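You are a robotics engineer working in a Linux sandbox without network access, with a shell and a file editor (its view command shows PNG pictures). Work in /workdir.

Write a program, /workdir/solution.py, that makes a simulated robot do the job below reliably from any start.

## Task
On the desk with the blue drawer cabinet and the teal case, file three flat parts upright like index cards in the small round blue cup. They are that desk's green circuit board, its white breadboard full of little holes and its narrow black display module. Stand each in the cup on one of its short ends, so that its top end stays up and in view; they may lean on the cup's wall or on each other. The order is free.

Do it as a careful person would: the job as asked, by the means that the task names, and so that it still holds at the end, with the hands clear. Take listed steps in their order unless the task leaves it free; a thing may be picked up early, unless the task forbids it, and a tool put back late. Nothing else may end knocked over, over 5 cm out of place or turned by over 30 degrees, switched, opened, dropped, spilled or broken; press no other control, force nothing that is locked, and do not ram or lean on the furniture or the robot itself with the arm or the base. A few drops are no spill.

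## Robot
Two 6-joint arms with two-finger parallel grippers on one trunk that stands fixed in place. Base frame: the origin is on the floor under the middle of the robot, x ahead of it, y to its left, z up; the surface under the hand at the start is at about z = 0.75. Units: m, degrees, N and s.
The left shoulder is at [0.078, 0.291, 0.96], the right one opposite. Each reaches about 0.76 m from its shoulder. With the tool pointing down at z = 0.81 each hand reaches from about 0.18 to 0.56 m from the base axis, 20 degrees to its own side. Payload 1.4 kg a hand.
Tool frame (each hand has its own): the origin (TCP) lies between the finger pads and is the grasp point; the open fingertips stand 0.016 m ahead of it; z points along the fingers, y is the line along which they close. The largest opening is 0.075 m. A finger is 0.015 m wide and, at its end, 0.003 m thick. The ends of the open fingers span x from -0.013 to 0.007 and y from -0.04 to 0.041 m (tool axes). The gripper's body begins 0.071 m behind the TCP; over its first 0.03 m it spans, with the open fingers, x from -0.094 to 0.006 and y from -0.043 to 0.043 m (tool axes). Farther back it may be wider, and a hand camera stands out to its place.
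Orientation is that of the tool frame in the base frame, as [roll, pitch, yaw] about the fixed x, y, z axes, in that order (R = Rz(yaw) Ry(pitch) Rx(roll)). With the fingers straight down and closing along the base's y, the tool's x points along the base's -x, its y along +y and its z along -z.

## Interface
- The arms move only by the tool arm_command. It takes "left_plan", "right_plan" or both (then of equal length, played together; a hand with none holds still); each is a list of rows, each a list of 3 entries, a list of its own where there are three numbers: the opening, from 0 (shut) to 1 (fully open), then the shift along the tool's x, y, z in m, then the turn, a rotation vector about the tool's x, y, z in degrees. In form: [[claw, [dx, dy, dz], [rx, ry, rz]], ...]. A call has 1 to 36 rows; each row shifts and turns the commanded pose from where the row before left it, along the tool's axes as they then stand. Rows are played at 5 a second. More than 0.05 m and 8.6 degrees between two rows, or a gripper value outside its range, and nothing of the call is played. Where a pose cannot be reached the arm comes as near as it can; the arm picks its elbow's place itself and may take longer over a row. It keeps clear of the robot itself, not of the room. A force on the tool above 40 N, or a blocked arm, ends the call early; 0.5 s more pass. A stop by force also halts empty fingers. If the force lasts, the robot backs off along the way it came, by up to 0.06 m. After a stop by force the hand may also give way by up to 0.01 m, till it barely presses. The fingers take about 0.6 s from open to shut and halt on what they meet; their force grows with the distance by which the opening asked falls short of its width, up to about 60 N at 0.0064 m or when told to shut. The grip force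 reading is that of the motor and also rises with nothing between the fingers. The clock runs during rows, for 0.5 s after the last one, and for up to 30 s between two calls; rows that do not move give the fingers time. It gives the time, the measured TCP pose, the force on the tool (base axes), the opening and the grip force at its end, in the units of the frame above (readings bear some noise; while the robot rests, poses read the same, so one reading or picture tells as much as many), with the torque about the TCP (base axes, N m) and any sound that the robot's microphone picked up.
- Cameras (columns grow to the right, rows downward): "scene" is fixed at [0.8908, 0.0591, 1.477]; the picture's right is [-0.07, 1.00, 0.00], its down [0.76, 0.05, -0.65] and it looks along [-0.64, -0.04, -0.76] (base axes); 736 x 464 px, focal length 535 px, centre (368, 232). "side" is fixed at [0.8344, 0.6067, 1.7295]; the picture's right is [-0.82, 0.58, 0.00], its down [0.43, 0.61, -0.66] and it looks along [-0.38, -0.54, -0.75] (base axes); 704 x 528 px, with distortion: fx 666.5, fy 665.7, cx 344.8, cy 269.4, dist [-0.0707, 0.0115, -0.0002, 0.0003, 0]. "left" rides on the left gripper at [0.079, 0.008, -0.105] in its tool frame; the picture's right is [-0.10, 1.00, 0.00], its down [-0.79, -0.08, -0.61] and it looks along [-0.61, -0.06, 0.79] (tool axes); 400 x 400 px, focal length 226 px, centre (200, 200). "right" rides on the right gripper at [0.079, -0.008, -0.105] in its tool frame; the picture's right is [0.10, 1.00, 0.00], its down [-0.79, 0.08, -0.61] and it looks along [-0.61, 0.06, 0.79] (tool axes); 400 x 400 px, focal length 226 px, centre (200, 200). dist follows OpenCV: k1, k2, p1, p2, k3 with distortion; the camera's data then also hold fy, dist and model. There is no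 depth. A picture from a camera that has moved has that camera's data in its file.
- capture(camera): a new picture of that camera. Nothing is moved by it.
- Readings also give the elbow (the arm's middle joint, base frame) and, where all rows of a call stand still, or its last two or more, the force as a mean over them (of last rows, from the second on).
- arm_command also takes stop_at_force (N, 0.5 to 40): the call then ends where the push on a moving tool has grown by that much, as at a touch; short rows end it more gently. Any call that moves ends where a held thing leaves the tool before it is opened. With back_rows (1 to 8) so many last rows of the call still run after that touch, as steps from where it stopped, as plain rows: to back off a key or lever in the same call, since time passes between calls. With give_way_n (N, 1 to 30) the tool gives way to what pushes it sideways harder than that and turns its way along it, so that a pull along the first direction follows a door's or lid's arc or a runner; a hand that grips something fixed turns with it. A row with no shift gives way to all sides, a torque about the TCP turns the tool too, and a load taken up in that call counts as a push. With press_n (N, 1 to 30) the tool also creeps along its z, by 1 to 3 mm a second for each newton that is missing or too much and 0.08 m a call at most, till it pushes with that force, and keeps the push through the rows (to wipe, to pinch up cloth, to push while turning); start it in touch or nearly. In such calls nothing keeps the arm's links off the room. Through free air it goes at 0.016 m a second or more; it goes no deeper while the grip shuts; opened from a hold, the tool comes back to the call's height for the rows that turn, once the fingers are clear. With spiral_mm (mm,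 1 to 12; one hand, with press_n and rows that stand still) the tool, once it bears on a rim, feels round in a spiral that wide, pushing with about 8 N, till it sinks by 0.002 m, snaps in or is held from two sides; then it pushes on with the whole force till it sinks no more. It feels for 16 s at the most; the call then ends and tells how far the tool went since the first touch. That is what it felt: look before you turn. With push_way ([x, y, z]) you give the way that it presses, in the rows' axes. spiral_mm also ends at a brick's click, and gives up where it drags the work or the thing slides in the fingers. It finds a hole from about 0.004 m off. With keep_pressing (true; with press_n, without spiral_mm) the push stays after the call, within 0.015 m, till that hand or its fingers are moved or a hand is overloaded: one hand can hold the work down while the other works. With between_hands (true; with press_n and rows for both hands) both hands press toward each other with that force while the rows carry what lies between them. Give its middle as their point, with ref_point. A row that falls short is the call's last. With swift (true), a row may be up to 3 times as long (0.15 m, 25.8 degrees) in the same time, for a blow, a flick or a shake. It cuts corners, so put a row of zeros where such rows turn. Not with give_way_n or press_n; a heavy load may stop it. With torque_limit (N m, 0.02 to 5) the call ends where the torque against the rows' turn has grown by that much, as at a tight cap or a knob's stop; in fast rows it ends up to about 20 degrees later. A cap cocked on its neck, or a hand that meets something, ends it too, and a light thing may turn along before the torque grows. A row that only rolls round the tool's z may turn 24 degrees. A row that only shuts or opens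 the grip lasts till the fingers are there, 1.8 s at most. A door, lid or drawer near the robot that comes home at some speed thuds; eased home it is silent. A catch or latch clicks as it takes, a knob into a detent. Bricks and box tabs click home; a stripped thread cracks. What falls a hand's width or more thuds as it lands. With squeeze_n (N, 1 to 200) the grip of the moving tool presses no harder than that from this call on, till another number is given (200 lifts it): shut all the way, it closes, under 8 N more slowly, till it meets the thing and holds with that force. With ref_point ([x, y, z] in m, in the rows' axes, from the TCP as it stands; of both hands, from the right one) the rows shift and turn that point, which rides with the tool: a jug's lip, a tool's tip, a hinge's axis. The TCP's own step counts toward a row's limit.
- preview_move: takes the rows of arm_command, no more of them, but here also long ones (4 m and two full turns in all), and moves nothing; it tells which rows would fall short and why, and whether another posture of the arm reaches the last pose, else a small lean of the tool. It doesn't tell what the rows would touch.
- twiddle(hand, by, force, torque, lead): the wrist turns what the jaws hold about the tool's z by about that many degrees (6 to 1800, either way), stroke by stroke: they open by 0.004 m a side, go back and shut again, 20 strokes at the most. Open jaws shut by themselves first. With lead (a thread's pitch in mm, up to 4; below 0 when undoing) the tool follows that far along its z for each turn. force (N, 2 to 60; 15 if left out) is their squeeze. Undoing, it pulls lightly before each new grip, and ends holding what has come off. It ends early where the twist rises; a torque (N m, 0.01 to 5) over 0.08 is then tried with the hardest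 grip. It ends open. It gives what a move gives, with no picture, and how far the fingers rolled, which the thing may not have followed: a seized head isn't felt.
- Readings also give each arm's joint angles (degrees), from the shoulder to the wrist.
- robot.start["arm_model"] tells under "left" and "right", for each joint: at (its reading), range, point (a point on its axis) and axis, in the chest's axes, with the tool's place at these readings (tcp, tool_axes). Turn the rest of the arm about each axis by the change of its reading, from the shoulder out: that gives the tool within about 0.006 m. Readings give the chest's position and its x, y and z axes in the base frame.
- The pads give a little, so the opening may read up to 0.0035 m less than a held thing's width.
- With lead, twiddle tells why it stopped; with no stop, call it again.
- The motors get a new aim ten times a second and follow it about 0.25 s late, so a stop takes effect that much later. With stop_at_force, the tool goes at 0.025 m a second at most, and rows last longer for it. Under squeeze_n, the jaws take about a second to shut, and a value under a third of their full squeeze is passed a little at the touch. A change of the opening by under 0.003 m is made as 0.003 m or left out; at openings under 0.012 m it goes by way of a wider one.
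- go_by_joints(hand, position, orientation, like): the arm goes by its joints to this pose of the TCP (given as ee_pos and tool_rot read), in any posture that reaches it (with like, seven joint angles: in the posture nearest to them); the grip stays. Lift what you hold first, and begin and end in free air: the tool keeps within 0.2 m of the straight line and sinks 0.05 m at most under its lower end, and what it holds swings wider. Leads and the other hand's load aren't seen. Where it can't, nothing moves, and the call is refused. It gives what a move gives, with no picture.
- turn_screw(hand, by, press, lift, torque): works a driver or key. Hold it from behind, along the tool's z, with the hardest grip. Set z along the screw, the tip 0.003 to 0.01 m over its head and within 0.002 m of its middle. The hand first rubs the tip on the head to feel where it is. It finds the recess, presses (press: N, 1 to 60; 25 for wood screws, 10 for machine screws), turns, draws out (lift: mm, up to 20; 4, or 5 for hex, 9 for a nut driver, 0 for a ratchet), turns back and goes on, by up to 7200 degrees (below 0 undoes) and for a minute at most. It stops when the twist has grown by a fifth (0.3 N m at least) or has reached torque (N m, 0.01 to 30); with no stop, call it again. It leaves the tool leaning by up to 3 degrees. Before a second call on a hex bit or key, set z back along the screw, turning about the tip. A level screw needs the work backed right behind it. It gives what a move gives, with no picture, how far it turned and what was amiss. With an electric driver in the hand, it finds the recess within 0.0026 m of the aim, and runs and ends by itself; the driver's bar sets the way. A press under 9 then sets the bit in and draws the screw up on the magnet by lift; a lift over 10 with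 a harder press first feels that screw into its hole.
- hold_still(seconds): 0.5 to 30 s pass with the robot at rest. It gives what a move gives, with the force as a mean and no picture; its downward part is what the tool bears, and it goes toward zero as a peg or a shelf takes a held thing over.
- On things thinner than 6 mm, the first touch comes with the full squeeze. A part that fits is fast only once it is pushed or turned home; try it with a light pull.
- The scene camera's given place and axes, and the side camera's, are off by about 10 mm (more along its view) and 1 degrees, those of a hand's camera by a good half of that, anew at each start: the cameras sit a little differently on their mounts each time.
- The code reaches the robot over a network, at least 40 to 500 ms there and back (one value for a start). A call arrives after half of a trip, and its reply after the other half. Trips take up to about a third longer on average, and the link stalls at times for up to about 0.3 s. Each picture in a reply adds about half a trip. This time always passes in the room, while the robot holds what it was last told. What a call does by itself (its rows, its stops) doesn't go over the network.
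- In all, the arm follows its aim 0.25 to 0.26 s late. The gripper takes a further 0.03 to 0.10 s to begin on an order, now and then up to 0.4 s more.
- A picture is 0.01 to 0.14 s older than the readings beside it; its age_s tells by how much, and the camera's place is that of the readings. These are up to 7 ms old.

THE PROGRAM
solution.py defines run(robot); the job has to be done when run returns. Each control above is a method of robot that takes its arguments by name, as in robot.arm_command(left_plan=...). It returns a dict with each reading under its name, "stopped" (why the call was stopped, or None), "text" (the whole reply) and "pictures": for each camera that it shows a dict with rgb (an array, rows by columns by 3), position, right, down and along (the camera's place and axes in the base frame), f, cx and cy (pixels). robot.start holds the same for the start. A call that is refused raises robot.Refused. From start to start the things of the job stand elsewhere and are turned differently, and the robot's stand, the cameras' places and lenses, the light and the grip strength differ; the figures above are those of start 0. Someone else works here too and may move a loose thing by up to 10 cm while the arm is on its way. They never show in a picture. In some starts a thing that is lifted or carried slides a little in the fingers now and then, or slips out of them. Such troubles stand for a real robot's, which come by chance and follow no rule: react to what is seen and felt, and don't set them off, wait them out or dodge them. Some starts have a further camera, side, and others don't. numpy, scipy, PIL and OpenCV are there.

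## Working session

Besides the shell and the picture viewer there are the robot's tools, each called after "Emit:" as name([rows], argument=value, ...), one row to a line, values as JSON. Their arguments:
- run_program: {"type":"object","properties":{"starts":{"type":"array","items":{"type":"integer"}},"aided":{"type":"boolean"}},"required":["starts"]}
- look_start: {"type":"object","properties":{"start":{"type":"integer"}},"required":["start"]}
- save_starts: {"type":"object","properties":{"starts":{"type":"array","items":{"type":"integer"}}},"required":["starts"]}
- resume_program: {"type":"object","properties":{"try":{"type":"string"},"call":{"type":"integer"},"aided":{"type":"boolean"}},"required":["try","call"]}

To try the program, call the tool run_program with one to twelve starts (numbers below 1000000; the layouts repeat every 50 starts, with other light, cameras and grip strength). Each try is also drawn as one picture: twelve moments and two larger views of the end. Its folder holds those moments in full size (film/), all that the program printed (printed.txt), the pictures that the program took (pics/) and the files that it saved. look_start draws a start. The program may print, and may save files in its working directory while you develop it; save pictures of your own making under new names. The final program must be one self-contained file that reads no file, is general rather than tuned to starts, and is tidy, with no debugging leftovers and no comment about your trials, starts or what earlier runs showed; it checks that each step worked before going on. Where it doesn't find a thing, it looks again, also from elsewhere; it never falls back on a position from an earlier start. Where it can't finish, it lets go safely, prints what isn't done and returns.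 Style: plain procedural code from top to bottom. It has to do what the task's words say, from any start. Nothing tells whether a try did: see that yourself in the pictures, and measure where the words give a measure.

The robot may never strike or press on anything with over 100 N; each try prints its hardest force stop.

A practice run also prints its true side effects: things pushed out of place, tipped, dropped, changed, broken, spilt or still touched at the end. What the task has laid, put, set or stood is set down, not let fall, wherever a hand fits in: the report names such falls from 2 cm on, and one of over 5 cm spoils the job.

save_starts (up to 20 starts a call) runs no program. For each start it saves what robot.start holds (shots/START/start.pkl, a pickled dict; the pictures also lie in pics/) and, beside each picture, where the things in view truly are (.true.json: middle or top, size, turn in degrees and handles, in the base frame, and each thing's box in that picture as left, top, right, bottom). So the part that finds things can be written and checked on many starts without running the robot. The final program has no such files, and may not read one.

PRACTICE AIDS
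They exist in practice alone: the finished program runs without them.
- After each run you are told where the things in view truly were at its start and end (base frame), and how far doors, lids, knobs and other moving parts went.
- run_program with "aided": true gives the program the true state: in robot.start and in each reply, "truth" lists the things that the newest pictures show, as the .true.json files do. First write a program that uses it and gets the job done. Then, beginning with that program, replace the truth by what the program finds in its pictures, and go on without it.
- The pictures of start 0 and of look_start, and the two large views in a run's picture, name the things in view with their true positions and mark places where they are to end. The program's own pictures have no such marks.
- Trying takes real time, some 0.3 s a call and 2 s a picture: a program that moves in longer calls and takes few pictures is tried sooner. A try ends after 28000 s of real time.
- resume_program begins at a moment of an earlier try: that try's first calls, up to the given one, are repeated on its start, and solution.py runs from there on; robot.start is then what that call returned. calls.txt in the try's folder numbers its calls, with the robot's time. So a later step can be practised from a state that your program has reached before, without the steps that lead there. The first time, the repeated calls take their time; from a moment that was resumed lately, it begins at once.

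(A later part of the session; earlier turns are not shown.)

View /workdir/v/a.png

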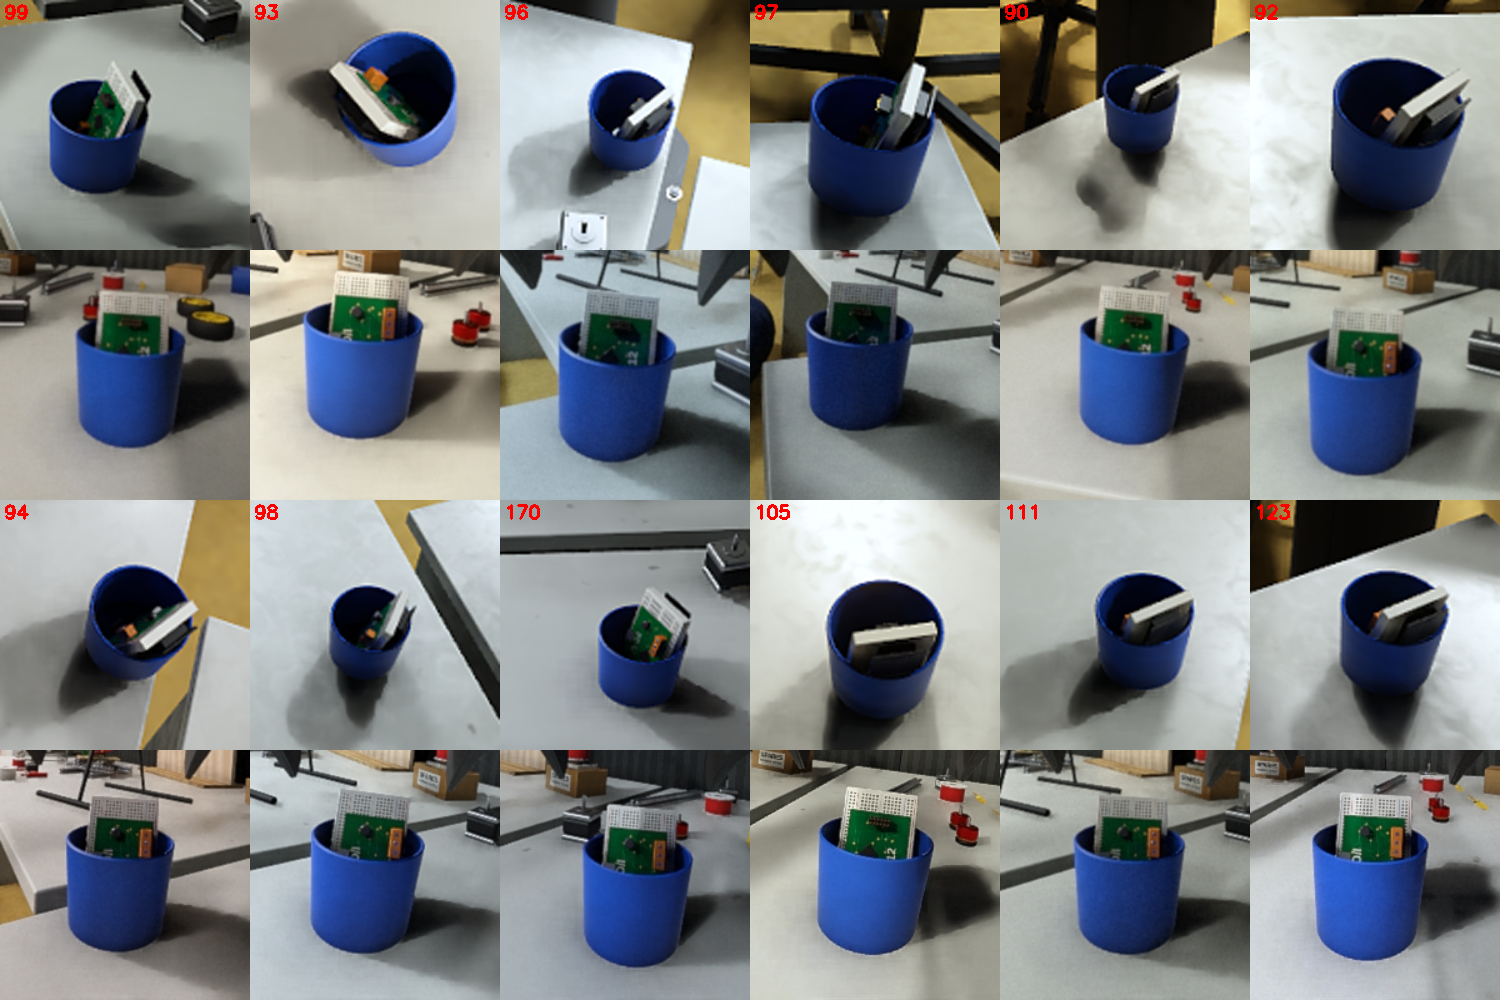

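```bash
cd /workdir; cmp solution.py runs/021_start123/solution.py && echo same; grep -nE "^(import|from) " solution.py; grep -nE "truth|open\(|pickle|imwrite|np\.load" solution.py; cat runs/021_start*/printed.txt | grep -c "left the tool"; grep -l "left the tool" runs/021_start*/printed.txt | wc -l
```

```text
same
13:import cv2
14:import numpy as np
15:from scipy.ndimage import gaussian_filter1d
16:from scipy.spatial.transform import Rotation
8
5
```

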